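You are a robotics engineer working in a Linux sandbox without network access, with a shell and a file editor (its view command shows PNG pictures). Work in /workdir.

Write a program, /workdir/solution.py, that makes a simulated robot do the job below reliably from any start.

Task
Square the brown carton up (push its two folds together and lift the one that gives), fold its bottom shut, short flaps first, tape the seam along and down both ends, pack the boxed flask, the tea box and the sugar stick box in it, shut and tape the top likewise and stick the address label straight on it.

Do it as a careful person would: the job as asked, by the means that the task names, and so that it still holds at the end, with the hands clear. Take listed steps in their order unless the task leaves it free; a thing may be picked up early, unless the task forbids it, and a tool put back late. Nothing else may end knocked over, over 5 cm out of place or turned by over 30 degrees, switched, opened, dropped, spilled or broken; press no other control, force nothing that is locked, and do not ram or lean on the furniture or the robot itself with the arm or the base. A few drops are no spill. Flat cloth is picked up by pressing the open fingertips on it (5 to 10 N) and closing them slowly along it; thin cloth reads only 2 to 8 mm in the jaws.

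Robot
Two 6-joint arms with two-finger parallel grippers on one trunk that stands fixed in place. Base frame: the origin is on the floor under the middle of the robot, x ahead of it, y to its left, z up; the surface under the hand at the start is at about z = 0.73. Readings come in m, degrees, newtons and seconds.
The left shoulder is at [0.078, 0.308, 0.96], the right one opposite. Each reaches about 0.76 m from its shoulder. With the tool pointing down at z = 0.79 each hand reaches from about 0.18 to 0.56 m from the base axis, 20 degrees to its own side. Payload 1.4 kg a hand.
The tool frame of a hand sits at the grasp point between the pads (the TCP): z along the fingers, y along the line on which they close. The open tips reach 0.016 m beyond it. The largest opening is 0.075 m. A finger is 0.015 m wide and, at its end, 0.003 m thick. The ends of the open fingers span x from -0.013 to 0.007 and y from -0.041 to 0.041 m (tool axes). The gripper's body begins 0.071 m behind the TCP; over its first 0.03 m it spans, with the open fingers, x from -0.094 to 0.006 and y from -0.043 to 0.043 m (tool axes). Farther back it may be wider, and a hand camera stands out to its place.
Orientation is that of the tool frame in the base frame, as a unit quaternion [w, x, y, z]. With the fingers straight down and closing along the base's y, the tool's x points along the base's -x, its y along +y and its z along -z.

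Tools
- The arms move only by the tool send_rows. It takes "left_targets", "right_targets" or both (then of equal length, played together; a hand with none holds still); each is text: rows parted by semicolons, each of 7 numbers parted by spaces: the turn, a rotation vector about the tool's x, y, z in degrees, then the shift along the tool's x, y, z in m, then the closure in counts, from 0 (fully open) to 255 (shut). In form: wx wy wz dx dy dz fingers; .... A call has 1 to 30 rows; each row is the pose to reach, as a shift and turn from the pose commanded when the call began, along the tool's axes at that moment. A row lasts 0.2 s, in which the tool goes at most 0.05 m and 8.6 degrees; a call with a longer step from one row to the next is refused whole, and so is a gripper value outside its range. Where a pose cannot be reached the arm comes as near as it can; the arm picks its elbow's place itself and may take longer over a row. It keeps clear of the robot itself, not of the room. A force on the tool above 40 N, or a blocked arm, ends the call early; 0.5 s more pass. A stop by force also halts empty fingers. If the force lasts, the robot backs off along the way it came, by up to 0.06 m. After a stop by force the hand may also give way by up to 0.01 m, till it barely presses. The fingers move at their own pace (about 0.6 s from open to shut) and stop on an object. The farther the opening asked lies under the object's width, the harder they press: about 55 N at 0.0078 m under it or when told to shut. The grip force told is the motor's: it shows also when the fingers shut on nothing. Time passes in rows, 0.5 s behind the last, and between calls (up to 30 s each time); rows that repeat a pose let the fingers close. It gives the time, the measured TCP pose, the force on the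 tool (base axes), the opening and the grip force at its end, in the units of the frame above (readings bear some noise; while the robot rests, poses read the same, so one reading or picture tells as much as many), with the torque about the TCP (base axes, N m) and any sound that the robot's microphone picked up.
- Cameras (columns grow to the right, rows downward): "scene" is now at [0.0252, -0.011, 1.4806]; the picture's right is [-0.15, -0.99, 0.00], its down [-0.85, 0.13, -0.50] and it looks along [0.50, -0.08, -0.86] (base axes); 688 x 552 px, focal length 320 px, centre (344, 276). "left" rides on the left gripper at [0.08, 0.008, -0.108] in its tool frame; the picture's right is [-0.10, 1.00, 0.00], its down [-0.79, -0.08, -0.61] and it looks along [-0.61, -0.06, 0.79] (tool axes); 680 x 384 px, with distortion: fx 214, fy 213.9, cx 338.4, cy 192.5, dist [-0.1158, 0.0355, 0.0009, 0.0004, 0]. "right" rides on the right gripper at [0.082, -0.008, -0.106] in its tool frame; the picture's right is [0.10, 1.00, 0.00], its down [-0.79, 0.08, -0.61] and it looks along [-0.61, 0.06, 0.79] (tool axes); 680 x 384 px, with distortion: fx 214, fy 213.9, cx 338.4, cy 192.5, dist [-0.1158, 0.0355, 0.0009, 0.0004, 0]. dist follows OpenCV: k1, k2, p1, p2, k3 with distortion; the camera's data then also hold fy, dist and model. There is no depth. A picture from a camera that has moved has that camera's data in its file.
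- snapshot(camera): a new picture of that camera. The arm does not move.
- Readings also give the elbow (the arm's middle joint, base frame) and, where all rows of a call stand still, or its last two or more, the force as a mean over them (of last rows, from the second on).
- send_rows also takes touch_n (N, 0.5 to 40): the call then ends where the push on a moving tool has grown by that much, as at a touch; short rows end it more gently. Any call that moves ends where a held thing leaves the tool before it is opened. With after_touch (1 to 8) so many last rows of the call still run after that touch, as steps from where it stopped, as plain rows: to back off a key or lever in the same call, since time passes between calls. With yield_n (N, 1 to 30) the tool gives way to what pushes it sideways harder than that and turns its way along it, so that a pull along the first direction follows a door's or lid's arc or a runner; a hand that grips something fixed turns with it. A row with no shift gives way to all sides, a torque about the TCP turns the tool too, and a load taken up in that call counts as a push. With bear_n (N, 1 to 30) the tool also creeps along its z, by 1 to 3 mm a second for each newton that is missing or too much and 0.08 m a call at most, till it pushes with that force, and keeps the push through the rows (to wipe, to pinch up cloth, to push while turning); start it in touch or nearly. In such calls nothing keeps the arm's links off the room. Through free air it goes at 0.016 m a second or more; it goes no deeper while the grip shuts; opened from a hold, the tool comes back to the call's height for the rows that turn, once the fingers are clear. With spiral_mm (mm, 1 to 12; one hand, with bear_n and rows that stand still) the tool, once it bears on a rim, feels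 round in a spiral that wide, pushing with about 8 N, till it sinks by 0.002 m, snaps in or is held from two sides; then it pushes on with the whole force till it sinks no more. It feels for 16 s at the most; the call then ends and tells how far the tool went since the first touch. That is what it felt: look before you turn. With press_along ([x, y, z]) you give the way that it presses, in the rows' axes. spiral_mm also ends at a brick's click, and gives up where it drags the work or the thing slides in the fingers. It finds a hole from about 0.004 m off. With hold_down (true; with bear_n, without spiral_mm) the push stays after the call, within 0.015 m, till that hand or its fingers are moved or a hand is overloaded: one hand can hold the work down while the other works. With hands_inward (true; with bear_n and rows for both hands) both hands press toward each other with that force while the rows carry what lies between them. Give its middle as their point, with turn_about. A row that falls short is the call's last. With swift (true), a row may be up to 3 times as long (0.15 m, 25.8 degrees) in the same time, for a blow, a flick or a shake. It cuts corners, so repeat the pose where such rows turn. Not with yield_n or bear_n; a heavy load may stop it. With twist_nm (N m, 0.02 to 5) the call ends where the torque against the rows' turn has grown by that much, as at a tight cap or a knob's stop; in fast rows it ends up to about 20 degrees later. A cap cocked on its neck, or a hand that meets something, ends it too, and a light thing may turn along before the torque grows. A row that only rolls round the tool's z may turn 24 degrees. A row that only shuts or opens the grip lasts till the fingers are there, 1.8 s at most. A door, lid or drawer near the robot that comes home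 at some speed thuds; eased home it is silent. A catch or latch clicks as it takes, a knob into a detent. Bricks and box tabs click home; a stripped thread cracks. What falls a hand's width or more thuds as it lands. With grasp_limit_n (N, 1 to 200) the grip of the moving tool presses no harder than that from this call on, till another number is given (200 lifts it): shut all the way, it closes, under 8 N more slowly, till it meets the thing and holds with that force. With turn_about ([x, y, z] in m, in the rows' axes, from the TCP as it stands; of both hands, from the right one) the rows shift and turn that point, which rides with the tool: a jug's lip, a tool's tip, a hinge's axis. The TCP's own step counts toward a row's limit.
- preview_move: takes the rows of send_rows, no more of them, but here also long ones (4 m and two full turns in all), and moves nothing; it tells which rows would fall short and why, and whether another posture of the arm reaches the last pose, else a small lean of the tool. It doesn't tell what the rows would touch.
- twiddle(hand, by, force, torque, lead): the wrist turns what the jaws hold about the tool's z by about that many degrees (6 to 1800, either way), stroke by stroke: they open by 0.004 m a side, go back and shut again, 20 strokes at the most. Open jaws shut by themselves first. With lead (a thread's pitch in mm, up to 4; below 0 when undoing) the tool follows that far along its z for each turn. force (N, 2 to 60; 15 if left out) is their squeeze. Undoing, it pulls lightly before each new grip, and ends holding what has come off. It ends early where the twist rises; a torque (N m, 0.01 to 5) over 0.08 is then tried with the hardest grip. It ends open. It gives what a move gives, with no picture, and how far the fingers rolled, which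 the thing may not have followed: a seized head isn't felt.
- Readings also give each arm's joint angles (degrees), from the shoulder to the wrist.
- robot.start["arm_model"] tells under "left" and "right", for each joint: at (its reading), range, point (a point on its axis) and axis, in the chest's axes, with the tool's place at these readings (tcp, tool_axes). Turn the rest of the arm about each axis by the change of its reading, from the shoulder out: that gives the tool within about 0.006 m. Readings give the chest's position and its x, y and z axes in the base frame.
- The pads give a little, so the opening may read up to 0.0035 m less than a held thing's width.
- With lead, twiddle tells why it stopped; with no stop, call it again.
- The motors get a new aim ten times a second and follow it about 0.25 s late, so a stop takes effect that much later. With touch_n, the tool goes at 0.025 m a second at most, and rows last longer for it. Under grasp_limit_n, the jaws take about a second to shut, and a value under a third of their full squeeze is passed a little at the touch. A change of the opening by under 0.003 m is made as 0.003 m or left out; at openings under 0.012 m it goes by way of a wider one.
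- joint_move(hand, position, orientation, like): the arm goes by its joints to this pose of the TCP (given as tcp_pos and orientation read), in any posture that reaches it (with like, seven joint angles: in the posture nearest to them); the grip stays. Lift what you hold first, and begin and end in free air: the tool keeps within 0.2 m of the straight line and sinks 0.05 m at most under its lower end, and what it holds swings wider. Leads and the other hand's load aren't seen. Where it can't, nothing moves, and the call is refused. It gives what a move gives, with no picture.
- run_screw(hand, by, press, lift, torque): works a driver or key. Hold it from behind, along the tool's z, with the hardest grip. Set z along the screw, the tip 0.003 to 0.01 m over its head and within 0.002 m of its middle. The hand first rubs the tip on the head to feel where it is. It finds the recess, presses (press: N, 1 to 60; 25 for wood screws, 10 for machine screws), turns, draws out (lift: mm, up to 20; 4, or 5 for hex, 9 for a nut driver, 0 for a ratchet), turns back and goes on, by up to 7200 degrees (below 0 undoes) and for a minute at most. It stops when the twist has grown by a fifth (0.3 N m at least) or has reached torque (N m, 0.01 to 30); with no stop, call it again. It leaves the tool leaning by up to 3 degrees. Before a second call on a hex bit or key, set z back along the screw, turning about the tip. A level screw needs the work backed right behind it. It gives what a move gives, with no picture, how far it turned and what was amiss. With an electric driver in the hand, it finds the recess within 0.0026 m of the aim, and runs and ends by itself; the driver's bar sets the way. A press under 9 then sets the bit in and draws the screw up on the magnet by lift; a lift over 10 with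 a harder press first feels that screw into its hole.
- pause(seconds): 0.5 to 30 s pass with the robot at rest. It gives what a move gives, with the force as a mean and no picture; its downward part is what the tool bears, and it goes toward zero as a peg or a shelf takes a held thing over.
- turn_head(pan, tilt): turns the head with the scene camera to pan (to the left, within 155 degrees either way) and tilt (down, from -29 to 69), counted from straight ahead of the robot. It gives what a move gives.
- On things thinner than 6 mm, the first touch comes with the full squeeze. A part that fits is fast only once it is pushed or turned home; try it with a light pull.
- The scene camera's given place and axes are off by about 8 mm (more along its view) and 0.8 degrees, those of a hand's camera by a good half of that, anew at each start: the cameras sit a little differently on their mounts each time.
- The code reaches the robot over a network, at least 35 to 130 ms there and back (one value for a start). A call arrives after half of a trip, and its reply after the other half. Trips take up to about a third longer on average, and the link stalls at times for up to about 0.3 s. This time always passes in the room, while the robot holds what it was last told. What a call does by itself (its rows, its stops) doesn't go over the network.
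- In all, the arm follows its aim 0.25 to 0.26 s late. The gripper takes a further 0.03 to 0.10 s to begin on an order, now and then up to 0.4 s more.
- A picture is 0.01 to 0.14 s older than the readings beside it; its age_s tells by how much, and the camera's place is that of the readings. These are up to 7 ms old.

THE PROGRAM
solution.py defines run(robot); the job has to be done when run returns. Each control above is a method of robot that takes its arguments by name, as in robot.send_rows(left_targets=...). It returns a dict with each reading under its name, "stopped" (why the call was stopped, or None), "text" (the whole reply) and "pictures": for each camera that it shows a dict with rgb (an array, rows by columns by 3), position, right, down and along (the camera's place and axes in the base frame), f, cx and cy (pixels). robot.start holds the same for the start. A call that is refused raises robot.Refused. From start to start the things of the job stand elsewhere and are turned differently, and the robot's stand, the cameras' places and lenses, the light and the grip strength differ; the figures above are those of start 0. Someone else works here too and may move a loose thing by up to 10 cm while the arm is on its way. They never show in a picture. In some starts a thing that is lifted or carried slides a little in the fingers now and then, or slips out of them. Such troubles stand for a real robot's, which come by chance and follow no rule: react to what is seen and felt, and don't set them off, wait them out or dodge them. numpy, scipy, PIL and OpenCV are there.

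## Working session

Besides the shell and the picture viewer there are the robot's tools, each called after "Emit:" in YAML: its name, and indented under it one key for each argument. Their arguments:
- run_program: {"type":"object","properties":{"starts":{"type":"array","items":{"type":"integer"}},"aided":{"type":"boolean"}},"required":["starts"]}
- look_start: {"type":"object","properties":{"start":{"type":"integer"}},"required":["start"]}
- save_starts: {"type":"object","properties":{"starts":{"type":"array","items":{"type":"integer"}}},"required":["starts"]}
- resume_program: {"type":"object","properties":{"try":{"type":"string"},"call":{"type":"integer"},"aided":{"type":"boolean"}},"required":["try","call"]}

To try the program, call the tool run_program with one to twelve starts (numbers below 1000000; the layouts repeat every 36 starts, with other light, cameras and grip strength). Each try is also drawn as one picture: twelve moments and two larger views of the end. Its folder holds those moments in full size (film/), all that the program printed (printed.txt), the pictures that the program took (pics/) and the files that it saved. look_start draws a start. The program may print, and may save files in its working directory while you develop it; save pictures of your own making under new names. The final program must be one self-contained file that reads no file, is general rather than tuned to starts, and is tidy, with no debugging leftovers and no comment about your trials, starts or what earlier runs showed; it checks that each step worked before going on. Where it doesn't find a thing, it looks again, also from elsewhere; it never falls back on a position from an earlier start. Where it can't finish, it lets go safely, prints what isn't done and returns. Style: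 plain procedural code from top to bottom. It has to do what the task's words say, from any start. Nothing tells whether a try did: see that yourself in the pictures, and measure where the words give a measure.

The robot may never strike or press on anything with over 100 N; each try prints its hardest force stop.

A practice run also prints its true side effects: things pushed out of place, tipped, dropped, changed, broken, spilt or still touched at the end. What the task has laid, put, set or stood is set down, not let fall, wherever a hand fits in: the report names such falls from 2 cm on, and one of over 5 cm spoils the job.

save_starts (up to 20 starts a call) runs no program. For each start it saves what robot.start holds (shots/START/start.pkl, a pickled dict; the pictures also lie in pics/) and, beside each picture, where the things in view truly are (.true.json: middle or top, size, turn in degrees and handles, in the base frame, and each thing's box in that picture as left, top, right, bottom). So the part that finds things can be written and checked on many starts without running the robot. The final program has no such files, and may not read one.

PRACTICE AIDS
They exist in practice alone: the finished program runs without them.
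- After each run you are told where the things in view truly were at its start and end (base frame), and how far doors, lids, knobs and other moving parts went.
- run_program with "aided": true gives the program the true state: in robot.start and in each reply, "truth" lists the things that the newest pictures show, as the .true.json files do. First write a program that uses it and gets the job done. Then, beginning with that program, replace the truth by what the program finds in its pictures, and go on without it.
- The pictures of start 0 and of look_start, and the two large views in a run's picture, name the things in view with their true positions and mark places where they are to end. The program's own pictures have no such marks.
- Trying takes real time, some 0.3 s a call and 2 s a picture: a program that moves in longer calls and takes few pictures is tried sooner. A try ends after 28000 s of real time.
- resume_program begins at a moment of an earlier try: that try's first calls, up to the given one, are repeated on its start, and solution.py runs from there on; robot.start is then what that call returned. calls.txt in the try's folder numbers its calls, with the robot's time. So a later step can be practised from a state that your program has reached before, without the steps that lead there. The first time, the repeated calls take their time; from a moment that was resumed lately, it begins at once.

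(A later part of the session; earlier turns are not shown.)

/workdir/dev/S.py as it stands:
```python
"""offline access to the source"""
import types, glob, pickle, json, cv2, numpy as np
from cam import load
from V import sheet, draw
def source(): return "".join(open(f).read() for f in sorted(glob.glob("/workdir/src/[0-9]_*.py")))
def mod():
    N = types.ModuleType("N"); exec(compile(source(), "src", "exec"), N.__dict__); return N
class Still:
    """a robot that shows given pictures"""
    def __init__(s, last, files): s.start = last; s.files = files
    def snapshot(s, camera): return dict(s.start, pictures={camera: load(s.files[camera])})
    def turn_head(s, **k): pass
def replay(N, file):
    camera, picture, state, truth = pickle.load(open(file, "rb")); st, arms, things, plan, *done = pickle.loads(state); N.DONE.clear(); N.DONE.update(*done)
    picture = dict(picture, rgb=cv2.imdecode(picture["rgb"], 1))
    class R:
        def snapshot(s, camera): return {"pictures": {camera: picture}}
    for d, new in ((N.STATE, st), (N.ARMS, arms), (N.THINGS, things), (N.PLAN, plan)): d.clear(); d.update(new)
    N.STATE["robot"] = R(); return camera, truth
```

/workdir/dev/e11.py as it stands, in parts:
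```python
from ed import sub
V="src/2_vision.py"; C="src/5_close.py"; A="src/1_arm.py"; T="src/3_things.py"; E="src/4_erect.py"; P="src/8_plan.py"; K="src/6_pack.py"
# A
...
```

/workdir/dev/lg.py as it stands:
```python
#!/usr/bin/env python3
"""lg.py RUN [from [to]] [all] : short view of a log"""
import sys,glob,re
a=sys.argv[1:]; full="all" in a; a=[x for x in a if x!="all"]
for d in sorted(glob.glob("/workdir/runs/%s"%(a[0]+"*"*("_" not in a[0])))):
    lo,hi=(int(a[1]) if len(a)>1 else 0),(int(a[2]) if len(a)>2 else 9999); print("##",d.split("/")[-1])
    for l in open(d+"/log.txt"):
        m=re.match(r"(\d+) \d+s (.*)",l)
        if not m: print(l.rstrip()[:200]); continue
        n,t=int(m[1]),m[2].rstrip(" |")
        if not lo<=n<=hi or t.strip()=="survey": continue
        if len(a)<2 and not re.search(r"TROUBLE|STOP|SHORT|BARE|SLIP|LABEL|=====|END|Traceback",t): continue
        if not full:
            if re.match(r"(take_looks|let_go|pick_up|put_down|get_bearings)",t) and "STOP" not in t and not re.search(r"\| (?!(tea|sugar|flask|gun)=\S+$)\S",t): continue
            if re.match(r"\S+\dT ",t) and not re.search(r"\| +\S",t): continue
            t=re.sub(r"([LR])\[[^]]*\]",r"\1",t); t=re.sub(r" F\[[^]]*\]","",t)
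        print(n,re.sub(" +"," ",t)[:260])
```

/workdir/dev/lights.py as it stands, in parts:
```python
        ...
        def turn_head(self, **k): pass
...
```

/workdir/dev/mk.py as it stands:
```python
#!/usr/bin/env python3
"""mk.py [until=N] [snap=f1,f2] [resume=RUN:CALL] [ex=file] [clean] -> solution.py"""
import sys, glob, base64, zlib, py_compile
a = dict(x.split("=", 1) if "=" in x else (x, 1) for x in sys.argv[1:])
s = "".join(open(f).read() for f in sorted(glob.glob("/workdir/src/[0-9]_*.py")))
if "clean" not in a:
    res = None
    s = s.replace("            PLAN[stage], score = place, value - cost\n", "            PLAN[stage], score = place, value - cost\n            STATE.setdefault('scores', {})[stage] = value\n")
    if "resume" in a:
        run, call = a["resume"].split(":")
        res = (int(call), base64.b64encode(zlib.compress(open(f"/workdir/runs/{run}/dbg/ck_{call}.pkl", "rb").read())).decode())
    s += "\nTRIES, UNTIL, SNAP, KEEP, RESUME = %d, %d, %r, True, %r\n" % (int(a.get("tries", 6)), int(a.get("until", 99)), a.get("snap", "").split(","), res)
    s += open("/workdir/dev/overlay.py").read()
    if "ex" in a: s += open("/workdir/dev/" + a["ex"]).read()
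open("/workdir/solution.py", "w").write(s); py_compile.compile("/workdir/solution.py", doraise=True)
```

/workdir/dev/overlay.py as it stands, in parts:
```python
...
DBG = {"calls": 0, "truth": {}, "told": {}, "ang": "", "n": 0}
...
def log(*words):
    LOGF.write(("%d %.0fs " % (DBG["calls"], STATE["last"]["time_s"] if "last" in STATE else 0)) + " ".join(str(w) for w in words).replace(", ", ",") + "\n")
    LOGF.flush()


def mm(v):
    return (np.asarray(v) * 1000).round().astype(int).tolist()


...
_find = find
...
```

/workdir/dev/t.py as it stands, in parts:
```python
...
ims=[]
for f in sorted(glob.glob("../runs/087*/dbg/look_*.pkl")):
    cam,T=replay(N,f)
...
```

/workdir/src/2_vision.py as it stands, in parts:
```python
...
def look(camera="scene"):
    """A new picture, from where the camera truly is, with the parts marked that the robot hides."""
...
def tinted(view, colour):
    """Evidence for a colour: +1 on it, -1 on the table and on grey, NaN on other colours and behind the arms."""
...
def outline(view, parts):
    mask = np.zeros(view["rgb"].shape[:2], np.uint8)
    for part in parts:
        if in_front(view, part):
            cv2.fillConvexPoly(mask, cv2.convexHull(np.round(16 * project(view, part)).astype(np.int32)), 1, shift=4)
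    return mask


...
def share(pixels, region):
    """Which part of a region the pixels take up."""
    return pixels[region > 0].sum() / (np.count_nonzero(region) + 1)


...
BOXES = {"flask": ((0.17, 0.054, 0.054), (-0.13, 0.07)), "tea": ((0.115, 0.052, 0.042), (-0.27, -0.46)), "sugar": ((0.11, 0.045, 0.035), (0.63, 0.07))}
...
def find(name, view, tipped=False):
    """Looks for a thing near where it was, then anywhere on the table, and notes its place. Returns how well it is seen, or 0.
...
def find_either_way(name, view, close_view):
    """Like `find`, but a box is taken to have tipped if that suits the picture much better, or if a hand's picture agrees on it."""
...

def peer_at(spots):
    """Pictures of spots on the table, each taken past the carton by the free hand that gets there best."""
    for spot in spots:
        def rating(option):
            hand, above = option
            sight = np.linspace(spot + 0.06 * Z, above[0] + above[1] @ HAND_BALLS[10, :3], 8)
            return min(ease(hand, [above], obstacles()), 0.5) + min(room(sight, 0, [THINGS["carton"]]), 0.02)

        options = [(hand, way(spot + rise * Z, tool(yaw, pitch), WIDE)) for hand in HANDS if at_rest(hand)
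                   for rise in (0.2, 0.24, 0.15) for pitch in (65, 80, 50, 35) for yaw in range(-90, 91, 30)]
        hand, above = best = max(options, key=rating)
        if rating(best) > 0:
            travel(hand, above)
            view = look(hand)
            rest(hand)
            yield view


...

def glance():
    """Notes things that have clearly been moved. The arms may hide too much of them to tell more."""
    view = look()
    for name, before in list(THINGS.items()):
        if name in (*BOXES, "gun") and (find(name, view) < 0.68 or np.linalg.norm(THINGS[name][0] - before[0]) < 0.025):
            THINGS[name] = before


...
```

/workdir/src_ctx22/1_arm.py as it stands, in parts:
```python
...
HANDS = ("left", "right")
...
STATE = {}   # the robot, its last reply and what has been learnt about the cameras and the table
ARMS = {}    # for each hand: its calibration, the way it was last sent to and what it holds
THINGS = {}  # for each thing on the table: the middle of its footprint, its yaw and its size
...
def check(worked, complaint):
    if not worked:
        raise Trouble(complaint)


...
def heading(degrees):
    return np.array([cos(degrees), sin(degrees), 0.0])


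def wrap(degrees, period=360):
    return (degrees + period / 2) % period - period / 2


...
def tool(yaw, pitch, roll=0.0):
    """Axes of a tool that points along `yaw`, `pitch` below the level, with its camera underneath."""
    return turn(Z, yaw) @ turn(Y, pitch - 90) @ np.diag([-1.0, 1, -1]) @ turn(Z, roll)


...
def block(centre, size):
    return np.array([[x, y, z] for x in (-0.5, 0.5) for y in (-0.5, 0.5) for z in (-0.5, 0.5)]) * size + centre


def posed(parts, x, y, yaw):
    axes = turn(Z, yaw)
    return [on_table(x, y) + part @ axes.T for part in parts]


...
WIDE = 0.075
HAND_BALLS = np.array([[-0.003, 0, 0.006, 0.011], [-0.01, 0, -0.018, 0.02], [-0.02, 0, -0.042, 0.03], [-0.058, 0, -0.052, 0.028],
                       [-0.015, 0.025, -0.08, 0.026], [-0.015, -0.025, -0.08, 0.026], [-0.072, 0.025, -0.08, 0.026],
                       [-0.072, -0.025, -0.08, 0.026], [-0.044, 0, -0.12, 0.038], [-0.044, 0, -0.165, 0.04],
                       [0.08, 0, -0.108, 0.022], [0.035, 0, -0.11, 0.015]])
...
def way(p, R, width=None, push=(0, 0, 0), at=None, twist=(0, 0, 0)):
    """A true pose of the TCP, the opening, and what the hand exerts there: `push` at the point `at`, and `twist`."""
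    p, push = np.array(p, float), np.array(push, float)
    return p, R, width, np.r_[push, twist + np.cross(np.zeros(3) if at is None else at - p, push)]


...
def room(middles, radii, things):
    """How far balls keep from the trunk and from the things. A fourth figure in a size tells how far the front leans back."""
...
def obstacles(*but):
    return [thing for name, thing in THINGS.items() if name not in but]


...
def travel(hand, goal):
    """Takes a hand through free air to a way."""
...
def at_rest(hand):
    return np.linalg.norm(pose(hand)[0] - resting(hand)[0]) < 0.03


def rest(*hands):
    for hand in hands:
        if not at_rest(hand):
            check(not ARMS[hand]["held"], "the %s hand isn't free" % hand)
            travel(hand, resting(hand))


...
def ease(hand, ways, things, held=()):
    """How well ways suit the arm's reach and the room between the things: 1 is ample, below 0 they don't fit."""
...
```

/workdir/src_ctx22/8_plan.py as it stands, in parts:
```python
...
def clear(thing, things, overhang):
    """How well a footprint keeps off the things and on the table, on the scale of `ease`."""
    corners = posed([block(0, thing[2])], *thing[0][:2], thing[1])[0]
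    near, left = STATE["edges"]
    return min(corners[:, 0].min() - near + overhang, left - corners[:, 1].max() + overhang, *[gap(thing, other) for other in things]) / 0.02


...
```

```bash
cd /workdir && sed -n 80,220p dev/overlay.py; ls dev | tr '\n' ' '
```

```text
_follow = follow


def follow(paths, **k):
    at, trouble = where(), None
    if sys._getframe(2).f_code.co_name == "travel":
        at += "T"
    try:
        _follow(paths, **k)
    except Trouble as e:
        trouble = e
    s = at
    for h in HANDS:
        if h in paths or ARMS[h]["way"][3].any():
            dev = np.linalg.norm(rotvec(read_pose(h)[1] @ ARMS[h]["aim"][1].T))
            s += " |%s%s e%s r%.0f%s F%s o%.1f" % (h[0].upper(), mm(pose(h)[0]) if h in paths else "", mm(lag(h)), skew(h), " D%.1f" % dev if dev > 17 else "", np.round(STATE["last"][h + "_wrist_force"]).astype(int).tolist(), 1000 * opening(h))
    if "right" in paths and sys._getframe(2).f_code.co_name == "roll":
        s += " ro%s" % mm(roller_on(sys._getframe(2).f_locals["box"]))
    log(s, "|" + changes(), DBG.pop("heard", ""), "STOP %s" % trouble if trouble else "")
    if trouble or at.split(":")[0] in SNAP:
        snap("scene", at.replace(":", "_"))
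    if trouble:
        raise trouble


_look = look


def look(camera="scene"):
    state = pickle.dumps(({k: dict(v, pictures=None) if k == "last" else v for k, v in STATE.items() if k != "robot"}, ARMS, THINGS, PLAN, DONE))
    view = _look(camera)
    picture = dict(DBG["pic"], rgb=cv2.imencode(".png", np.asarray(DBG["pic"]["rgb"]))[1])
    pickle.dump((camera, picture, state, {n: t for n, t in DBG["truth"].items() if t["call"] == DBG["calls"]}), open("dbg/look_%03d.pkl" % DBG["calls"], "wb"))
    return view


_find = find


def find(name, view, tipped=False):
    seen = _find(name, view, tipped)
    t, s = DBG["truth"].get(name), ""
    if tipped and not seen:
        return seen
    if seen:
        s = "%s %.0f" % (mm(THINGS[name][0][:2]), THINGS[name][1]) + " TIPPED" * tipped
        if name == "gun" and (STATE["attitude"][0] or t and t["tilt"] > 8):
            s += " %s/%s" % (STATE["attitude"], t and (t["tilt"], t["centre"][2]))
    if seen and t and t["call"] == DBG["calls"]:
        s += " err %s %.0f" % (mm(THINGS[name][0][:2] - t["centre"][:2]), wrap(THINGS[name][1] - t["yaw"] - 90 * (name in ("feeder", "leaflet")), 180))
    old = DBG.get("f" + name)
    DBG["f" + name] = THINGS.get(name) if seen else None
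    if not seen or old is None or apart(old, THINGS[name]) > 0.008 or sys._getframe(1).f_code.co_name == "pick_up":
        DBG["finds"] = DBG.get("finds", "") + " [%s %.2f %s]" % (name, seen, s)
    if sys._getframe(1).f_code.co_name not in ("survey", "<listcomp>", "find_either_way") and DBG.get("finds"):
        log("  find", DBG.pop("finds", ""))
    return seen


_survey = survey


def survey(*needed, **k):
    try:
        return _survey(*needed, **k)
    finally:
        log("  survey", DBG.pop("finds", ""), changes())


_accept_carton, _match_carton, _bare_length, _find_label = accept_carton, match_carton, bare_length, find_label


def match_carton(view, form, folds, wide):
    found = _match_carton(view, form, folds, wide)
    if wide:
        DBG["wide"] = DBG.get("wide", "") + " %s:%.2f" % (form, found[0])
    return found


def accept_carton(match, form, x):
    try:
        return _accept_carton(match, form, x)
    finally:
        t, s = DBG["truth"].get("in"), ""
        if t and t["call"] == DBG["calls"] and form in RIM:
            s = "err %s %.0f" % (mm(x[:2] - t["top"][:2]), wrap(x[2] - t["yaw"] - 90, 180))
        log("  carton", where(), form, "%.2f" % match, mm(x[:2]), "%.0f" % x[2], "sh%.0f" % x[3], s, DBG.pop("wide", ""), changes())


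def bare_length(*a):
    length = _bare_length(*a)
    log("  BARE", mm(length))
    return length


def find_label(*a):
    label, match = _find_label(*a)
    t = DBG["truth"].get("label")
    log("  LABEL %.2f" % match, mm(label[0][:2]), "%.0f" % label[1], "true %s %.0f" % (mm(t["centre"]), t["yaw"]) if t else "")
    return label, match


_note_slip = note_slip


def note_slip():
    try:
        _note_slip()
    finally:
        (p, R), t, s = pose("right"), DBG["truth"].get("gun"), ""
        for _, spot, grip in (FOR_TAPING, ARMS["right"]["grasp"]):
            s += " err%s tilt %.1f" % (mm(p + R @ grip.T @ (0.029 * Z - spot) - (t["centre"] if t else 0)), np.degrees(np.arccos((R @ grip.T)[2, 2])))
        log("  SLIP", mm(spot - HANDLE), "%.1f" % rotvec(grip @ FOR_TAPING[2].T)[1], s, "true", t and t["tilt"])


_make_plan = make_plan


def make_plan(*a):
    STATE["scores"], t = {}, time.time()
    zones = _make_plan(*a)
    log("  plan", *["%s=%s%d(%.1f)" % (n, mm(p[0][:2]), p[1], STATE["scores"][n]) for n, p in PLAN.items() if n in STATE["scores"] and DBG.get("p" + n) is not p and not DBG.update({"p" + n: p})], "%.1fs" % (time.time() - t))
    return zones


_calibrate_arm = calibrate_arm


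def calibrate_arm(hand, *a):
    try:
        _calibrate_arm(hand, *a)
    finally:
        log("  calib", hand, ARMS[hand]["offset"].round(1).tolist(), mm(ARMS[hand]["shift"]), mm(STATE["mount"][hand]))


_check = check


def check(worked, complaint):
S.py V.py base.py bl.py bl2.py bl3.py build.sh build2.sh cal.py cam.py cams.pkl cc.py close.py coll.py colours.py dbg.py dbg2.py dry.py e1.py e11.py e12.py e13.py e14.py e15.py e16.py e17.py ed.py ends.py ex1.py ex10.py ex11.py ex12.py ex13.py ex14.py ex15.py ex16.py ex17.py ex18.py ex19.py ex2.py ex20.py ex21.py ex22.py ex23.py ex24.py ex25.py ex26.py ex27.py ex28.py ex29.py ex3.py ex30.py ex31.py ex32.py ex33.py ex34.py ex35.py ex36.py ex37.py ex38.py ex39.py ex4.py ex40.py ex41.py ex42.py ex5.py ex6.py ex7.py ex8.py ex9.py fc.py ff.py fingers.py fingers2.py first.py flaps.py flip.py ft.py fttrue.py g1.py g2.py gun.py gun2.py gunset.py h1.py h2.py h3.py h4.py h5.py h6.py h7.py handerr.py handerr2.py held.py held2.py held3.py held4.py hold.py hold2.py kin.py label.py layouts.pkl layouts.py lf.py lg.py lights.py lookat.py mk.py mock.py mont.py motion.py motion2.py nf.py ns.py ns2.py off.py overlay.py pack.py plate.py q1.py q2.py q3.py rc.py rc2.py sc.py sc2.py scan.py sl.py slip.py sq.py sq2.py starterr.py steps.py steps2.py steps3.py steps4.py steps5.py steps6.py su.py sweep_lf.py t.py t1.py t10.py t11.py t12.py t13.py t14.py t2.py t3.py t4.py t5.py t6.py t7.py t8.py t9.py tape.py tapes.py tp.py truecam.py ts.py unused.py up.py up2.py vis.py wall_scan.py x1.py x2.py x3.py x4.py x5.py x6.py x7.py 
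```

```bash
cd /workdir && sed -n 220,290p dev/overlay.py; cat > dev/ex43.py <<'E'

# hand looks at every kind of spot, logged against the truth
def probe(spots, names):
    for tag, spot in spots:
        seen = False
        for view in peer_at([spot]):
            seen, before = True, dict(THINGS)
            for name in names:
                THINGS.pop(name, None)
                DBG.pop("f" + name, None)
                m = _find(name, view)
                t = DBG["truth"].get(name)
                log("  PEER", tag, mm(spot[:2]), "cam", mm(view["position"]), name, "%.2f" % m, ("err %s %.0f" % (mm(THINGS[name][0][:2] - t["centre"][:2]), wrap(THINGS[name][1] - t["yaw"], 180))) if m and t else "")
            THINGS.clear(); THINGS.update(before)
        if not seen:
            log("  PEER", tag, mm(spot[:2]), "unreachable")

_pack = pack
def pack(name):
    centre = THINGS["carton"][0]
    if name == "flask" and "probed" not in DBG:
        DBG["probed"] = 1
        rest(*HANDS)
        probe([(n, THINGS[n][0]) for n in BOXES if n in THINGS] + [("behind", centre + 0.22 * heading(np.degrees(np.arctan2(centre[1], centre[0])))), ("in", centre)], list(BOXES))
    _pack(name)
    if name != "flask":
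        probe([("in", THINGS["carton"][0])], list(BOXES))
E
python3 dev/mk.py tries=9 until=9 ex=ex43.py
```

```text
def check(worked, complaint):
    if not worked:
        log("TROUBLE", where(), complaint)
        snap("scene", "trouble")
    _check(worked, complaint)


class Done(Exception):
    pass


def checkpoint(name, extra=None):
    state = {k: v for k, v in STATE.items() if k not in ("robot", "last")}
    pickle.dump((state, ARMS, THINGS, PLAN, DONE), open("dbg/ck_%d.pkl" % DBG["calls"], "wb"))
    log("=====", name, "real %.0fs" % (time.time() - T0))


def logged(number, name, step):
    def logged():
        if number > UNTIL:
            raise Done()
        checkpoint("%d %s" % (number, name), number)
        step()
    return logged


ATTEMPTS = TRIES
STEPS = [(name, logged(number, name, step), done) for number, (name, step, done) in enumerate(STEPS)]
_run, _begin, T0 = run, begin, time.time()


def begin(robot):
    _begin(robot)
    if RESUME:
        state, arms, things, plan, done = pickle.loads(zlib.decompress(base64.b64decode(RESUME[1])))
        DBG["calls"] = RESUME[0]
        THINGS.clear()
        STATE.update(state), [ARMS[h].update(arms[h]) for h in HANDS], THINGS.update(things), PLAN.update(plan)
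        DONE.update(done)


def run(robot):
    try:
        if "experiment" in globals():
            robot = Spy(robot)
            begin(robot)
            experiment(robot)
        else:
            _run(Spy(robot))
    except Done:
        pass
    except Exception:
        log("Traceback", [(f.name, f.lineno) for f in traceback.extract_tb(sys.exc_info()[2])], repr(sys.exc_info()[1]))
        print(traceback.format_exc()[-100:])
    log("END real %.0fs" % (time.time() - T0))
```

```bash
cd /workdir && python3 dev/mk.py tries=9 until=8 ex=ex43.py
```

```text
(no output)
```

Emit:
run_program:
  starts: [146,157,153,154,150,140]
  aided: true

```text
start 146: the program ran to its end; ended at 668 s after 351 calls; force stops 0; side effects: none; picture: runs/134_start146/film.png
truly, at the start (base frame, m): boxed flask middle [0.399, 0.099, 0.757], turned 90.0 degrees; brown carton inside top [0.493, -0.215, 0.818], turned -90.0 degrees; tea box middle [0.518, 0.171, 0.751], turned 33.0 degrees; sugar stick box middle [0.548, -0.028, 0.747], turned 0.0 degrees; address label middle [0.663, 0.06, 0.805], turned -90.0 degrees; brown carton front bottom flap middle [0.444, -0.215, 0.732], turned to 0.0 degrees (shut 90.0, open 0.0); brown carton left bottom flap middle [0.448, -0.18, 0.739], turned to 0.0 degrees (shut 90.0, open 0.0); brown carton back bottom flap middle [0.444, -0.385, 0.742], turned to 0.0 degrees (shut 90.0, open 0.0); brown carton left wall middle [0.538, -0.18, 0.739], turned to 2.0 degrees (shut 90.0, open 0.0); brown carton back wall middle [0.538, -0.385, 0.742], turned to 178.0 degrees (shut 90.0, open 0.0); brown carton left top flap middle [0.628, -0.18, 0.739], turned to 0.0 degrees (shut 90.0, open 0.0); brown carton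 front top flap middle [0.632, -0.215, 0.732], turned to 0.0 degrees (shut 90.0, open 0.0); brown carton back top flap middle [0.632, -0.385, 0.742], turned to 0.0 degrees (shut 90.0, open 0.0); label feeder middle [0.689, 0.06, 0.767], turned -90.0 degrees
truly, at the end (base frame, m): brown carton middle [0.35, -0.09, 0.782], turned 126.0 degrees; boxed flask middle [0.476, -0.016, 0.764], turned 126.0 degrees; brown carton inside top [0.42, -0.038, 0.738], turned 126.0 degrees; tea box middle [0.424, -0.035, 0.758], turned -54.0 degrees; sugar stick box middle [0.41, -0.116, 0.755], turned -51.0 degrees; address label middle [0.663, 0.06, 0.805], turned -90.0 degrees; red tape gun middle [0.465, -0.464, 0.759], turned 65.0 degrees
truly, parts that move: brown carton front bottom flap turns from 90 (shut) to 0 (open) degrees: 0 at the start, -2.9 to 90.3 on the way, 90.1 at the end; brown carton left bottom flap turns from 90 (shut) to 0 (open) degrees: 0 at the start, -0.4 to 118.4 on the way, 89.9 at the end; brown carton back bottom flap turns from 90 (shut) to 0 (open) degrees: 0 at the start, -8.1 to 90.3 on the way, 90.1 at the end; brown carton left wall turns from 90 (shut) to 0 (open) degrees: 2 at the start, 2 to 104.6 on the way, 87.7 at the end; brown carton back wall turns from 90 (shut) to 0 (open) degrees: 178 at the start, 75.4 to 178 on the way, 92.3 at the end; brown carton left top flap turns from 90 (shut) to 0 (open) degrees: 0 at the start, -2.8 to 11.8 on the way, -1.4 at the end; brown carton front top flap turns from 90 (shut) to 0 (open) degrees: 0 at the start, -3.2 to 5 on the way, -1.4 at the end; brown carton back top flap turns from 90 (shut) to 0 (open) degrees: 0 at the start, -2 to 1 on the way, 0.1 at the end

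start 157: the program ran to its end; ended at 918 s after 504 calls; force stops 0; side effects: none; picture: runs/134_start157/film.png
truly, at the start (base frame, m): brown carton middle [0.48, -0.224, 0.732], turned -93.0 degrees; boxed flask middle [0.266, 0.058, 0.757], turned 96.0 degrees; brown carton inside top [0.436, -0.222, 0.818], turned -93.0 degrees; tea box middle [0.403, 0.119, 0.751], turned 27.0 degrees; sugar stick box middle [0.395, -0.005, 0.747], turned -134.0 degrees; address label middle [0.513, 0.06, 0.805], turned -90.0 degrees; brown carton front bottom flap middle [0.387, -0.22, 0.732], turned to 0.0 degrees (shut 90.0, open 0.0); brown carton left bottom flap middle [0.392, -0.185, 0.739], turned to 0.0 degrees (shut 90.0, open 0.0); brown carton back bottom flap middle [0.379, -0.389, 0.742], turned to 0.0 degrees (shut 90.0, open 0.0); brown carton left wall middle [0.482, -0.189, 0.739], turned to 2.0 degrees (shut 90.0, open 0.0); brown carton back wall middle [0.473, -0.394, 0.742], turned to 178.0 degrees (shut 90.0, open 0.0); brown carton left top flap middle [0.572, -0.193, 0.739], turned to 0.0 degrees (shut 90.0, open 0.0); brown carton front top flap middle [0.574, -0.228, 0.732], turned to 0.0 degrees (shut 90.0, open 0.0); brown carton back top flap middle [0.566, -0.398, 0.742], turned to 0.0 degrees (shut 90.0, open 0.0); label feeder middle [0.539, 0.06, 0.767], turned -90.0 degrees; red tape gun middle [0.442, -0.651, 0.759], turned 10.0 degrees
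truly, at the end (base frame, m): brown carton middle [0.236, -0.19, 0.782], turned 127.0 degrees; boxed flask middle [0.367, -0.123, 0.764], turned 127.0 degrees; brown carton inside top [0.305, -0.138, 0.738], turned 127.0 degrees; tea box middle [0.311, -0.14, 0.758], turned -54.0 degrees; sugar stick box middle [0.294, -0.217, 0.755], turned 127.0 degrees; address label middle [0.513, 0.06, 0.805], turned -90.0 degrees; red tape gun middle [0.423, -0.503, 0.759], turned 65.0 degrees; brown carton front top flap middle [0.235, -0.19, 0.876], turned to -1.5 degrees (shut 90.0, open 0.0); brown carton left top flap middle [0.379, -0.236, 0.872], turned to -1.4 degrees (shut 90.0, open 0.0); brown carton left wall middle [0.379, -0.235, 0.782], turned to 89.8 degrees (shut 90.0, open 0.0)
truly, parts that move: brown carton front bottom flap turns from 90 (shut) to 0 (open) degrees: 0 at the start, -1.5 to 90.3 on the way, 90 at the end; brown carton left bottom flap turns from 90 (shut) to 0 (open) degrees: 0 at the start, 0 to 112.8 on the way, 89.7 at the end; brown carton back bottom flap turns from 90 (shut) to 0 (open) degrees: 0 at the start, -8.1 to 90.3 on the way, 90 at the end; brown carton left wall turns from 90 (shut) to 0 (open) degrees: 2 at the start, 2 to 102.9 on the way, 89.8 at the end; brown carton back wall turns from 90 (shut) to 0 (open) degrees: 178 at the start, 77.1 to 178 on the way, 90.2 at the end; brown carton left top flap turns from 90 (shut) to 0 (open) degrees: 0 at the start, -4.3 to 10.9 on the way, -1.4 at the end; brown carton front top flap turns from 90 (shut) to 0 (open) degrees: 0 at the start, -3.2 to 4.9 on the way, -1.5 at the end; brown carton back top flap turns from 90 (shut) to 0 (open) degrees: 0 at the start, -1.3 to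 4.3 on the way, 1.4 at the end
Trying to square the carton: the fingers aren't at the folds.
Trying to square the carton: the fingers aren't at the folds.
Trying to pack the tea: the carton was moved.
Drawing the left hand back: the tea doesn't get down to the table.
Drawing the left hand back: the left hand isn't free.
Trying to pack the sugar: stopped in row 6 (left hand): the held thing left the tool; the commanded pose is now the measured one.

start 153: the program ran to its end; ended at 763 s after 403 calls; force stops 0; side effects: none; picture: runs/134_start153/film.png
truly, at the start (base frame, m): boxed flask middle [0.378, 0.195, 0.757], turned -90.0 degrees; brown carton inside top [0.487, -0.056, 0.818], turned -95.0 degrees; tea box middle [0.504, 0.3, 0.751], turned 173.0 degrees; sugar stick box middle [0.498, 0.122, 0.747], turned 0.0 degrees; address label middle [0.613, 0.21, 0.805], turned -90.0 degrees; brown carton front bottom flap middle [0.438, -0.051, 0.732], turned to 0.0 degrees (shut 90.0, open 0.0); brown carton back bottom flap middle [0.422, -0.22, 0.742], turned to 0.0 degrees (shut 90.0, open 0.0); brown carton left bottom flap middle [0.445, -0.016, 0.739], turned to 0.0 degrees (shut 90.0, open 0.0); brown carton left wall middle [0.535, -0.025, 0.739], turned to 2.0 degrees (shut 90.0, open 0.0); brown carton back wall middle [0.515, -0.229, 0.742], turned to 178.0 degrees (shut 90.0, open 0.0); label feeder middle [0.639, 0.21, 0.767], turned -90.0 degrees
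truly, at the end (base frame, m): brown carton middle [0.395, -0.058, 0.782], turned 140.0 degrees; boxed flask middle [0.506, 0.038, 0.764], turned -40.0 degrees; brown carton inside top [0.45, 0.008, 0.738], turned 140.0 degrees; tea box middle [0.452, 0.013, 0.758], turned 140.0 degrees; sugar stick box middle [0.444, -0.057, 0.755], turned -46.0 degrees; address label middle [0.613, 0.21, 0.805], turned -90.0 degrees; red tape gun middle [0.424, -0.509, 0.759], turned 65.0 degrees
truly, parts that move: brown carton front bottom flap turns from 90 (shut) to 0 (open) degrees: 0 at the start, -1.5 to 90.3 on the way, 90.1 at the end; brown carton back bottom flap turns from 90 (shut) to 0 (open) degrees: 0 at the start, -8.2 to 90.3 on the way, 90.1 at the end; brown carton left bottom flap turns from 90 (shut) to 0 (open) degrees: 0 at the start, -0.3 to 111.2 on the way, 89.8 at the end; brown carton left wall turns from 90 (shut) to 0 (open) degrees: 2 at the start, 2 to 109.3 on the way, 87.7 at the end; brown carton back wall turns from 90 (shut) to 0 (open) degrees: 178 at the start, 70.7 to 178 on the way, 92.3 at the end; brown carton left top flap turns from 90 (shut) to 0 (open) degrees: 0 at the start, -7.2 to 10.5 on the way, -1.5 at the end; brown carton front top flap turns from 90 (shut) to 0 (open) degrees: 0 at the start, -1.8 to 5.1 on the way, -1.5 at the end; brown carton back top flap turns from 90 (shut) to 0 (open) degrees: 0 at the start, -1 to 2.2 on the way, 0.5 at the end
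Trying to stand it bottom up: stopped in row 6 (left hand): the held thing left the tool; the commanded pose is now the measured one.
Trying to stand it bottom up: stopped in row 6 (left hand): the held thing left the tool; the commanded pose is now the measured one.

start 154: the program ran to its end; ended at 701 s after 368 calls; force stops 0; side effects: none; picture: runs/134_start154/film.png
truly, at the start (base frame, m): brown carton middle [0.296, -0.214, 0.732], turned -83.0 degrees; boxed flask middle [0.263, 0.082, 0.757], turned -78.0 degrees; brown carton inside top [0.252, -0.219, 0.818], turned -83.0 degrees; tea box middle [0.392, 0.043, 0.751], turned -12.0 degrees; sugar stick box middle [0.541, -0.094, 0.747], turned 30.0 degrees; address label middle [0.539, 0.059, 0.805], turned -86.0 degrees; brown carton left wall middle [0.292, -0.179, 0.739], turned to 2.0 degrees (shut 90.0, open 0.0); brown carton back wall middle [0.316, -0.382, 0.742], turned to 178.0 degrees (shut 90.0, open 0.0); brown carton front top flap middle [0.389, -0.203, 0.732], turned to 0.0 degrees (shut 90.0, open 0.0); brown carton left top flap middle [0.381, -0.168, 0.739], turned to 0.0 degrees (shut 90.0, open 0.0); brown carton back top flap middle [0.409, -0.372, 0.742], turned to 0.0 degrees (shut 90.0, open 0.0); brown carton front bottom flap middle [0.203, -0.225, 0.732], turned to 0.0 degrees (shut 90.0, open 0.0); brown carton left bottom flap middle [0.203, -0.189, 0.739], turned to 0.0 degrees (shut 90.0, open 0.0); brown carton back bottom flap middle [0.223, -0.393, 0.742], turned to 0.0 degrees (shut 90.0, open 0.0)
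truly, at the end (base frame, m): brown carton middle [0.314, -0.088, 0.782], turned 126.0 degrees; boxed flask middle [0.444, -0.02, 0.764], turned 126.0 degrees; brown carton inside top [0.385, -0.037, 0.738], turned 126.0 degrees; tea box middle [0.39, -0.036, 0.758], turned -55.0 degrees; sugar stick box middle [0.376, -0.115, 0.755], turned -55.0 degrees; address label middle [0.539, 0.059, 0.805], turned -86.0 degrees; red tape gun middle [0.424, -0.5, 0.759], turned 65.0 degrees
truly, parts that move: brown carton left wall turns from 90 (shut) to 0 (open) degrees: 2 at the start, 2 to 101.9 on the way, 90.2 at the end; brown carton back wall turns from 90 (shut) to 0 (open) degrees: 178 at the start, 78.1 to 178 on the way, 89.8 at the end; brown carton front top flap turns from 90 (shut) to 0 (open) degrees: 0 at the start, -2.4 to 4.9 on the way, -1.5 at the end; brown carton left top flap turns from 90 (shut) to 0 (open) degrees: 0 at the start, -3 to 12.3 on the way, -1.5 at the end; brown carton back top flap turns from 90 (shut) to 0 (open) degrees: 0 at the start, -1 to 1.8 on the way, 0.9 at the end; brown carton front bottom flap turns from 90 (shut) to 0 (open) degrees: 0 at the start, -0.7 to 90.3 on the way, 90.1 at the end; brown carton left bottom flap turns from 90 (shut) to 0 (open) degrees: 0 at the start, 0 to 121.7 on the way, 89.8 at the end; brown carton back bottom flap turns from 90 (shut) to 0 (open) degrees: 0 at the start, -7.4 to 90.3 on the way, 90.1 at the end
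Trying to square the carton: stopped in row 6 (left hand): the held thing left the tool; the commanded pose is now the measured one.

start 150: the program ran to its end; ended at 806 s after 419 calls; force stops 0; side effects: none; picture: runs/134_start150/film.png
truly, at the start (base frame, m): brown carton middle [0.516, -0.155, 0.732], turned -93.0 degrees; boxed flask middle [0.447, 0.199, 0.757], turned -94.0 degrees; brown carton inside top [0.472, -0.153, 0.818], turned -93.0 degrees; tea box middle [0.618, 0.25, 0.751], turned -66.0 degrees; sugar stick box middle [0.577, 0.067, 0.747], turned -2.0 degrees; address label middle [0.692, 0.1, 0.805], turned -84.0 degrees; brown carton left bottom flap middle [0.428, -0.116, 0.739], turned to 0.0 degrees (shut 90.0, open 0.0); brown carton front bottom flap middle [0.422, -0.15, 0.732], turned to 0.0 degrees (shut 90.0, open 0.0); brown carton left wall middle [0.518, -0.12, 0.739], turned to 2.0 degrees (shut 90.0, open 0.0); brown carton back bottom flap middle [0.414, -0.32, 0.742], turned to 0.0 degrees (shut 90.0, open 0.0); brown carton back wall middle [0.507, -0.325, 0.742], turned to 178.0 degrees (shut 90.0, open 0.0); brown carton left top flap middle [0.608, -0.125, 0.739], turned to 0.0 degrees (shut 90.0, open 0.0); brown carton back top flap middle [0.601, -0.33, 0.742], turned to 0.0 degrees (shut 90.0, open 0.0)
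truly, at the end (base frame, m): brown carton middle [0.427, -0.056, 0.782], turned 150.0 degrees; boxed flask middle [0.516, 0.059, 0.764], turned 150.0 degrees; brown carton inside top [0.47, 0.019, 0.738], turned 150.0 degrees; tea box middle [0.472, 0.024, 0.758], turned -30.0 degrees; sugar stick box middle [0.485, -0.052, 0.755], turned -30.0 degrees; address label middle [0.692, 0.1, 0.805], turned -84.0 degrees; red tape gun middle [0.445, -0.445, 0.759], turned 64.0 degrees
truly, parts that move: brown carton left bottom flap turns from 90 (shut) to 0 (open) degrees: 0 at the start, 0 to 120.6 on the way, 89.9 at the end; brown carton front bottom flap turns from 90 (shut) to 0 (open) degrees: 0 at the start, -1.6 to 90.3 on the way, 90.1 at the end; brown carton left wall turns from 90 (shut) to 0 (open) degrees: 2 at the start, 2 to 104.3 on the way, 87.7 at the end; brown carton back bottom flap turns from 90 (shut) to 0 (open) degrees: 0 at the start, -9.4 to 90.3 on the way, 90.1 at the end; brown carton back wall turns from 90 (shut) to 0 (open) degrees: 178 at the start, 75.7 to 178 on the way, 92.3 at the end; brown carton left top flap turns from 90 (shut) to 0 (open) degrees: 0 at the start, -3.8 to 10.4 on the way, -1.4 at the end; brown carton back top flap turns from 90 (shut) to 0 (open) degrees: 0 at the start, -0.8 to 3.9 on the way, 0.3 at the end; brown carton front top flap turns from 90 (shut) to 0 (open) degrees: 0 at the start, -4.3 to 4.9 on the way, -1.5 at the end
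Trying to shut and tape the bottom: the tape has a gap.

start 140: the program ran to its end; ended at 724 s after 379 calls; force stops 0; side effects: none; picture: runs/134_start140/film.png
truly, at the start (base frame, m): brown carton middle [0.488, -0.265, 0.732], turned -90.0 degrees; boxed flask middle [0.385, 0.025, 0.757], turned 85.0 degrees; brown carton inside top [0.443, -0.265, 0.818], turned -90.0 degrees; tea box middle [0.492, 0.088, 0.751], turned -139.0 degrees; sugar stick box middle [0.509, -0.048, 0.747], turned -119.0 degrees; address label middle [0.613, 0.01, 0.805], turned -90.0 degrees; brown carton left bottom flap middle [0.398, -0.23, 0.739], turned to 0.0 degrees (shut 90.0, open 0.0); brown carton front bottom flap middle [0.394, -0.265, 0.732], turned to 0.0 degrees (shut 90.0, open 0.0); brown carton left wall middle [0.488, -0.23, 0.739], turned to 2.0 degrees (shut 90.0, open 0.0); brown carton back bottom flap middle [0.394, -0.435, 0.742], turned to 0.0 degrees (shut 90.0, open 0.0); brown carton left top flap middle [0.578, -0.23, 0.739], turned to 0.0 degrees (shut 90.0, open 0.0); brown carton front top flap middle [0.582, -0.265, 0.732], turned to 0.0 degrees (shut 90.0, open 0.0); brown carton back wall middle [0.488, -0.435, 0.742], turned to 178.0 degrees (shut 90.0, open 0.0); brown carton back top flap middle [0.582, -0.435, 0.742], turned to 0.0 degrees (shut 90.0, open 0.0); label feeder middle [0.639, 0.01, 0.767], turned -90.0 degrees
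truly, at the end (base frame, m): brown carton middle [0.331, -0.088, 0.782], turned 127.0 degrees; boxed flask middle [0.452, -0.009, 0.764], turned 127.0 degrees; brown carton inside top [0.4, -0.036, 0.738], turned 127.0 degrees; tea box middle [0.404, -0.034, 0.758], turned 127.0 degrees; sugar stick box middle [0.395, -0.119, 0.755], turned 128.0 degrees; address label middle [0.613, 0.01, 0.805], turned -90.0 degrees; red tape gun middle [0.423, -0.486, 0.759], turned 55.0 degrees
truly, parts that move: brown carton left bottom flap turns from 90 (shut) to 0 (open) degrees: 0 at the start, 0 to 126.7 on the way, 89.8 at the end; brown carton front bottom flap turns from 90 (shut) to 0 (open) degrees: 0 at the start, -1 to 90.3 on the way, 90.1 at the end; brown carton left wall turns from 90 (shut) to 0 (open) degrees: 2 at the start, 2 to 135 on the way, 87.9 at the end; brown carton back bottom flap turns from 90 (shut) to 0 (open) degrees: 0 at the start, -8.1 to 90.3 on the way, 90.1 at the end; brown carton left top flap turns from 90 (shut) to 0 (open) degrees: 0 at the start, -2 to 10.2 on the way, -1.4 at the end; brown carton front top flap turns from 90 (shut) to 0 (open) degrees: 0 at the start, -3.8 to 5.4 on the way, -1.5 at the end; brown carton back wall turns from 90 (shut) to 0 (open) degrees: 178 at the start, 45 to 178 on the way, 92.1 at the end; brown carton back top flap turns from 90 (shut) to 0 (open) degrees: 0 at the start, -1.2 to 2.2 on the way, 0.6 at the end
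```

```bash
cd /workdir; for s in 146 157 153 154 150 140; do echo "== $s"; grep -h "PEER" runs/134_start$s/log.txt | sed 's/  PEER //' | awk '{k=$1" "$3" "$4" "$6; if(k!=p){printf "\n%s:",k}; p=k; printf " %s %s %s %s;",$7,$8,$10,$11}'; echo; done; grep -n "survey" runs/134_start146/log.txt | tail -8 | cut -c1-260
```

```text
== 146

273 flask [589,277] [481,347,1000]: flask 0.77 [1,-1] 0; tea 0.82 [-1,-4] 0; sugar 0.00  ;
276 tea [489,176] [493,304,999]: flask 0.68 [-15,-10] 9; tea 0.68 [-4,-4] 1; sugar 0.00  ;
279 sugar [432,270] [436,397,999]: flask 0.77 [-8,-2] 0; tea 0.76 [-6,-7] -0; sugar 0.65 [-4,-5] 1;
282 behind [641,-54] [580,-180,934]: flask 0.64 [2,7] -0; tea 0.76 [-2,3] 3; sugar 0.00  ;
285 in [422,-35] [427,93,1039]: flask 0.00  ; tea 0.00  ; sugar 0.57 [-5,-868] 71;
328 in [421,-34] [426,95,1038]: flask 0.78 [-1,-6] -2; tea 0.00  ; sugar 0.52 [-7,-874] 73;
351 in [421,-35] [426,93,1037]: flask 0.85 [-2,-5] -1; tea 0.00  ; sugar 0.00  ;
== 157

387 flask [414,316] [422,437,996]: flask 0.63 [-1,3] -0; tea 0.74 [-1,4] -1; sugar 0.68 [-1,2] 0;
390 tea [477,206] [485,327,997]: flask 0.00  ; tea 0.80 [1,3] 0; sugar 0.74 [0,2] 0;
393 sugar [326,229] [333,349,997]: flask 0.00  ; tea 0.79 [-3,2] 1; sugar 0.83 [-1,1] 0;
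396 behind [584,-104] [524,19,929]: flask 0.00  ; tea 0.00  ; sugar 0.00  ;
399 in [367,-65] [376,56,1036]: flask 0.00  ; tea 0.00  ; sugar 0.53 [58,-876] -15;
468 in [305,-132] [313,-12,1037]: flask 0.69 [19,-28] -2; tea 0.00  ; sugar 0.00  ;
504 in [303,-134] [311,-14,1037]: flask 0.70 [17,-25] -2; tea 0.00  ; sugar 0.00  ;
== 153

320 flask [376,324] [381,440,990]: flask 0.79 [-5,6] -1; tea 0.77 [-8,8] -1; sugar 0.00  ;
323 tea [467,253] [473,372,990]: flask 0.58 [-1,5] -1; tea 0.82 [-2,5] -1; sugar 0.00  ;
326 sugar [564,408] [463,471,991]: flask 0.00  ; tea 0.76 [2,10] -0; sugar 0.83 [0,7] 0;
329 behind [658,28] [595,149,919]: flask 0.00  ; tea 0.00  ; sugar 0.56 [429,-1183] -83;
332 in [438,19] [444,137,1031]: flask 0.00  ; tea 0.00  ; sugar 0.00  ;
379 in [445,21] [450,138,1033]: flask 0.61 [-21,-38] 32; tea 0.00  ; sugar 0.00  ;
403 in [449,22] [452,140,1031]: flask 0.80 [2,-7] 1; tea 0.00  ; sugar 0.00  ;
== 154

290 flask [291,259] [298,381,997]: flask 0.77 [0,2] -1; tea 0.78 [-2,3] 1; sugar 0.80 [-4,2] -1;
293 tea [398,277] [406,401,1000]: flask 0.76 [1,3] 0; tea 0.84 [0,4] -0; sugar 0.80 [0,3] -0;
296 sugar [500,206] [507,327,998]: flask 0.00  ; tea 0.00  ; sugar 0.78 [2,2] -0;
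299 behind [603,-62] [538,60,930]: flask 0.00  ; tea 0.00  ; sugar 0.00  ;
302 in [384,-40] [390,82,1036]: flask 0.00  ; tea 0.00  ; sugar 0.00  ;
345 in [384,-38] [391,83,1041]: flask 0.72 [18,-28] -1; tea 0.00  ; sugar 0.00  ;
368 in [386,-37] [394,86,1037]: flask 0.71 [23,-33] -2; tea 0.00  ; sugar 0.00  ;
== 150

341 flask [422,299] [438,423,1001]: flask 0.59 [0,6] -3; tea 0.76 [-4,3] -1; sugar 0.00  ;
344 tea [620,253] [562,380,968]: flask 0.00  ; tea 0.90 [3,1] -1; sugar 0.00  ;
347 sugar [539,391] [489,508,1001]: flask 0.84 [0,7] -0; tea 0.76 [-1,6] -0; sugar 0.74 [1,5] -0;
350 behind [679,30] [564,116,932]: flask 0.00  ; tea 0.00  ; sugar 0.00  ;
353 in [459,20] [474,146,1040]: flask 0.00  ; tea 0.00  ; sugar 0.00  ;
396 in [463,22] [477,148,1041]: flask 0.80 [1,-4] 1; tea 0.00  ; sugar 0.00  ;
419 in [465,24] [480,149,1042]: flask 0.82 [1,-4] -0; tea 0.00  ; sugar 0.00  ;
== 140

298 flask [465,189] [465,311,995]: flask 0.75 [-3,-11] 0; tea 0.86 [-5,-4] -0; sugar 0.62 [-7,-8] 2;
301 tea [581,173] [515,289,965]: flask 0.58 [-4,-98] -8; tea 0.85 [3,-10] 1; sugar 0.00  ;
304 sugar [355,242] [357,363,995]: flask 0.69 [-8,-7] 1; tea 0.76 [-13,-3] 1; sugar 0.67 [-10,-7] 1;
307 behind [623,-53] [562,-178,927]: flask 0.00  ; tea 0.00  ; sugar 0.00  ;
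310 in [404,-34] [407,87,1034]: flask 0.00  ; tea 0.00  ; sugar 0.55 [12,-880] -82;
356 in [400,-32] [402,90,1035]: flask 0.69 [18,-29] 0; tea 0.00  ; sugar 0.60 [12,-878] -83;
379 in [399,-33] [402,87,1034]: flask 0.83 [3,-7] -2; tea 0.00  ; sugar 0.00  ;
105:117 206s   survey  
107:118 206s   survey  
120:133 230s   survey  [gun 0.79 [458,-462] 68 err [-7,4] 3] 
231:243 439s   survey  
248:260 474s   survey  
286:287 546s   survey  [flask 0.79 [589,277] -49 err [1,1] 0] [tea 0.75 [488,175] -2 err [-2,1] -1] [sugar 0.77 [432,270] 12 err [0,4] 1] 
306:307 580s   survey  
331:330 624s   survey  [sugar 0.77 [432,269] 12 err [0,3] 1] 
```

```bash
cd /workdir/dev && cat > incarton.py <<'E'
from S import *
import re
N=mod()
for s in (146,157,153,154,150,140):
    d=f"/workdir/runs/134_start{s}"
    calls=sorted({int(l.split()[0]) for l in open(d+"/log.txt") if "PEER in" in l})
    files=sorted(glob.glob(d+"/dbg/look_*.pkl"))
    for c in calls:
        f=[f for f in files if int(f[-7:-4])<=c][-1]
        cam,t=replay(N,f); v=N.look(cam)
        inside=N.outline(v,N.posed([N.block(0.03*N.Z,(0.17,0.24,0))],*N.THINGS["carton"][0][:2],N.THINGS["carton"][1]))
        print(s,c,cam,sorted(N.DONE&set(N.BOXES)),[(n,round(float(N.share(N.tinted(v,N.BOXES[n][1])>0.3,inside)),3)) for n in N.BOXES])
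E
python3 incarton.py
```

```text
146 285 left [] [('flask', 0.0), ('tea', 0.0), ('sugar', 0.0)]
146 328 left ['flask', 'tea'] [('flask', 0.175), ('tea', 0.192), ('sugar', 0.0)]
146 351 left ['flask', 'sugar', 'tea'] [('flask', 0.173), ('tea', 0.181), ('sugar', 0.119)]
157 399 left [] [('flask', 0.0), ('tea', 0.0), ('sugar', 0.0)]
157 468 left ['flask', 'tea'] [('flask', 0.149), ('tea', 0.222), ('sugar', 0.0)]
157 504 left ['flask', 'sugar', 'tea'] [('flask', 0.15), ('tea', 0.223), ('sugar', 0.142)]
153 332 left [] [('flask', 0.0), ('tea', 0.0), ('sugar', 0.0)]
153 379 left ['flask', 'tea'] [('flask', 0.16), ('tea', 0.232), ('sugar', 0.001)]
153 403 left ['flask', 'sugar', 'tea'] [('flask', 0.107), ('tea', 0.23), ('sugar', 0.129)]
154 302 left [] [('flask', 0.0), ('tea', 0.0), ('sugar', 0.0)]
154 345 left ['flask', 'tea'] [('flask', 0.171), ('tea', 0.208), ('sugar', 0.0)]
154 368 left ['flask', 'sugar', 'tea'] [('flask', 0.17), ('tea', 0.2), ('sugar', 0.156)]
150 353 left [] [('flask', 0.0), ('tea', 0.0), ('sugar', 0.0)]
150 396 left ['flask', 'tea'] [('flask', 0.077), ('tea', 0.208), ('sugar', 0.0)]
150 419 left ['flask', 'sugar', 'tea'] [('flask', 0.071), ('tea', 0.193), ('sugar', 0.133)]
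140 310 left [] [('flask', 0.0), ('tea', 0.0), ('sugar', 0.0)]
140 356 left ['flask', 'tea'] [('flask', 0.17), ('tea', 0.239), ('sugar', 0.0)]
140 379 left ['flask', 'sugar', 'tea'] [('flask', 0.167), ('tea', 0.209), ('sugar', 0.123)]
```

```bash
cd /workdir && python3 - <<'E'
f="src/2_vision.py"; s=open(f).read()
a=s.index("def peer_at("); b=s.index("def glance(")
s=s[:a]+'''def peer_at(spot):
    """A picture of a spot on the table, taken past the carton by the free hand that gets there best; None if it is out of reach."""
    def rating(option):
        hand, above = option
        sight = np.linspace(spot + 0.06 * Z, above[0] + above[1] @ HAND_BALLS[10, :3], 8)
        return min(ease(hand, [above], obstacles()), 0.5) + min(room(sight, 0, [THINGS["carton"]]), 0.02)

    options = [(hand, way(spot + rise * Z, tool(yaw, pitch), WIDE)) for hand in HANDS if at_rest(hand)
               for rise in (0.2, 0.24, 0.15) for pitch in (65, 80, 50, 35) for yaw in range(-90, 91, 30)]
    hand, above = best = max(options, key=rating)
    if rating(best) < 0:
        return None
    travel(hand, above)
    view = look(hand)
    rest(hand)
    return view


def find_by_hand(name):
    """Looks with a hand's camera for a thing that the carton may hide: where it was, behind the carton and inside it."""
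    before, (centre, yaw, _) = dict(THINGS), THINGS["carton"]
    behind = centre + 0.22 * heading(np.degrees(np.arctan2(centre[1], centre[0])))
    for spot in (THINGS[name][0], behind) if name in THINGS else (behind,):
        view = peer_at(spot)
        if view and find(name, view) > 0.62 and np.linalg.norm(THINGS[name][0] - spot) < 0.2:
            return True
        THINGS.pop(name, None)
        THINGS.update(before)
    view = name in BOXES and STATE["form"] == "upright" and peer_at(centre)
    floor = posed([block(0.03 * Z, (0.17, 0.24, 0))], *centre[:2], yaw)
    if view and share(tinted(view, BOXES[name][1]) > 0.3, outline(view, floor)) > 0.03:
        THINGS[name] = centre, yaw, BOXES[name][0]
        return True
    return False


def survey(*needed, close_view=None):
    """Notes anew where the needed things are. Where one isn't seen, looks again with the hands aside and the head turned,
    and then with a hand's camera."""
    for pan in (None, -10, 15, -35):
        if pan is not None:
            rest(*[hand for hand in HANDS if not ARMS[hand]["held"] and not ARMS[hand]["way"][3].any()])
            STATE["robot"].turn_head(pan=pan, tilt=62)
        view = look()
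        needed = [name for name in needed if not find_either_way(name, view, close_view)]
        if pan is not None:
            STATE["robot"].turn_head(pan=-10, tilt=62)
        if not needed:
            return
    if "carton" in THINGS and any(map(at_rest, HANDS)):
        needed = [name for name in needed if not find_by_hand(name)]
    check(not needed, "can't find the " + " and the ".join(needed))


'''+s[b:]
open(f,"w").write(s)
E
python3 dev/unused.py; python3 dev/lg.py 134_start157 | head -60
```

```text
unused function run
undefined set()
## 134_start157
0 ===== 0 find the things real 0s
30 ===== 1 square the carton real 37s
86 SHORT through:1309 left row 10 (row 10: the arm would meet the robot's body; short by 0.004 m and 1.0 degrees)
95 SHORT pop_open:1413 left row 2 (row 2: the arm would meet the robot's body; short by 0.007 m and 0.0 degrees)
96 SHORT pop_open:1415 left row 1 (row 1: the arm would meet the robot's body; short by 0.007 m and 0.0 degrees)
97 SHORT pop_open:1415 left row 1 (row 1: the arm would meet the robot's body; short by 0.008 m and 1.0 degrees)
98 TROUBLE pop_open:1421 the fingers aren't at the folds
105 ===== 1 square the carton real 155s
133 SHORT pop_open:1413 left row 2 (row 2: the arm would meet the robot's body; short by 0.009 m and 0.0 degrees)
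134 SHORT pop_open:1415 left row 1 (row 1: the arm would meet the robot's body; short by 0.006 m and 0.0 degrees)
135 SHORT pop_open:1415 left row 1 (row 1: the arm would meet the robot's body; short by 0.007 m and 1.0 degrees)
136 TROUBLE pop_open:1421 the fingers aren't at the folds
143 ===== 1 square the carton real 212s
216 ===== 2 stand it bottom up real 326s
228 ===== 3 shut and tape the bottom real 350s
301  SLIP [2,0,27] -5.9 err[-8,-29,-6] tilt 89.4 err[7,-1,-2] tilt 95.4 true 95
352  BARE 0
354  BARE 0
355 ===== 4 lay it on its end real 631s
372 ===== 5 stand it upright real 661s
384 ===== 6 pack the flask real 686s
419 ===== 7 pack the tea real 746s
431 TROUBLE confirm_carton:928 the carton was moved
436 TROUBLE stand_back:2475 the left hand isn't free
445 ===== 7 pack the tea real 783s
468 ===== 8 pack the sugar real 828s
476 pick_up:1120 |L e[0,0,0] r0 o30.2 | sugar=[325,214,747,103,0] STOP stopped in row 6 (left hand): the held thing left the tool; the commanded pose is now the measured one
481 ===== 8 pack the sugar real 842s
504 END real 884s
```

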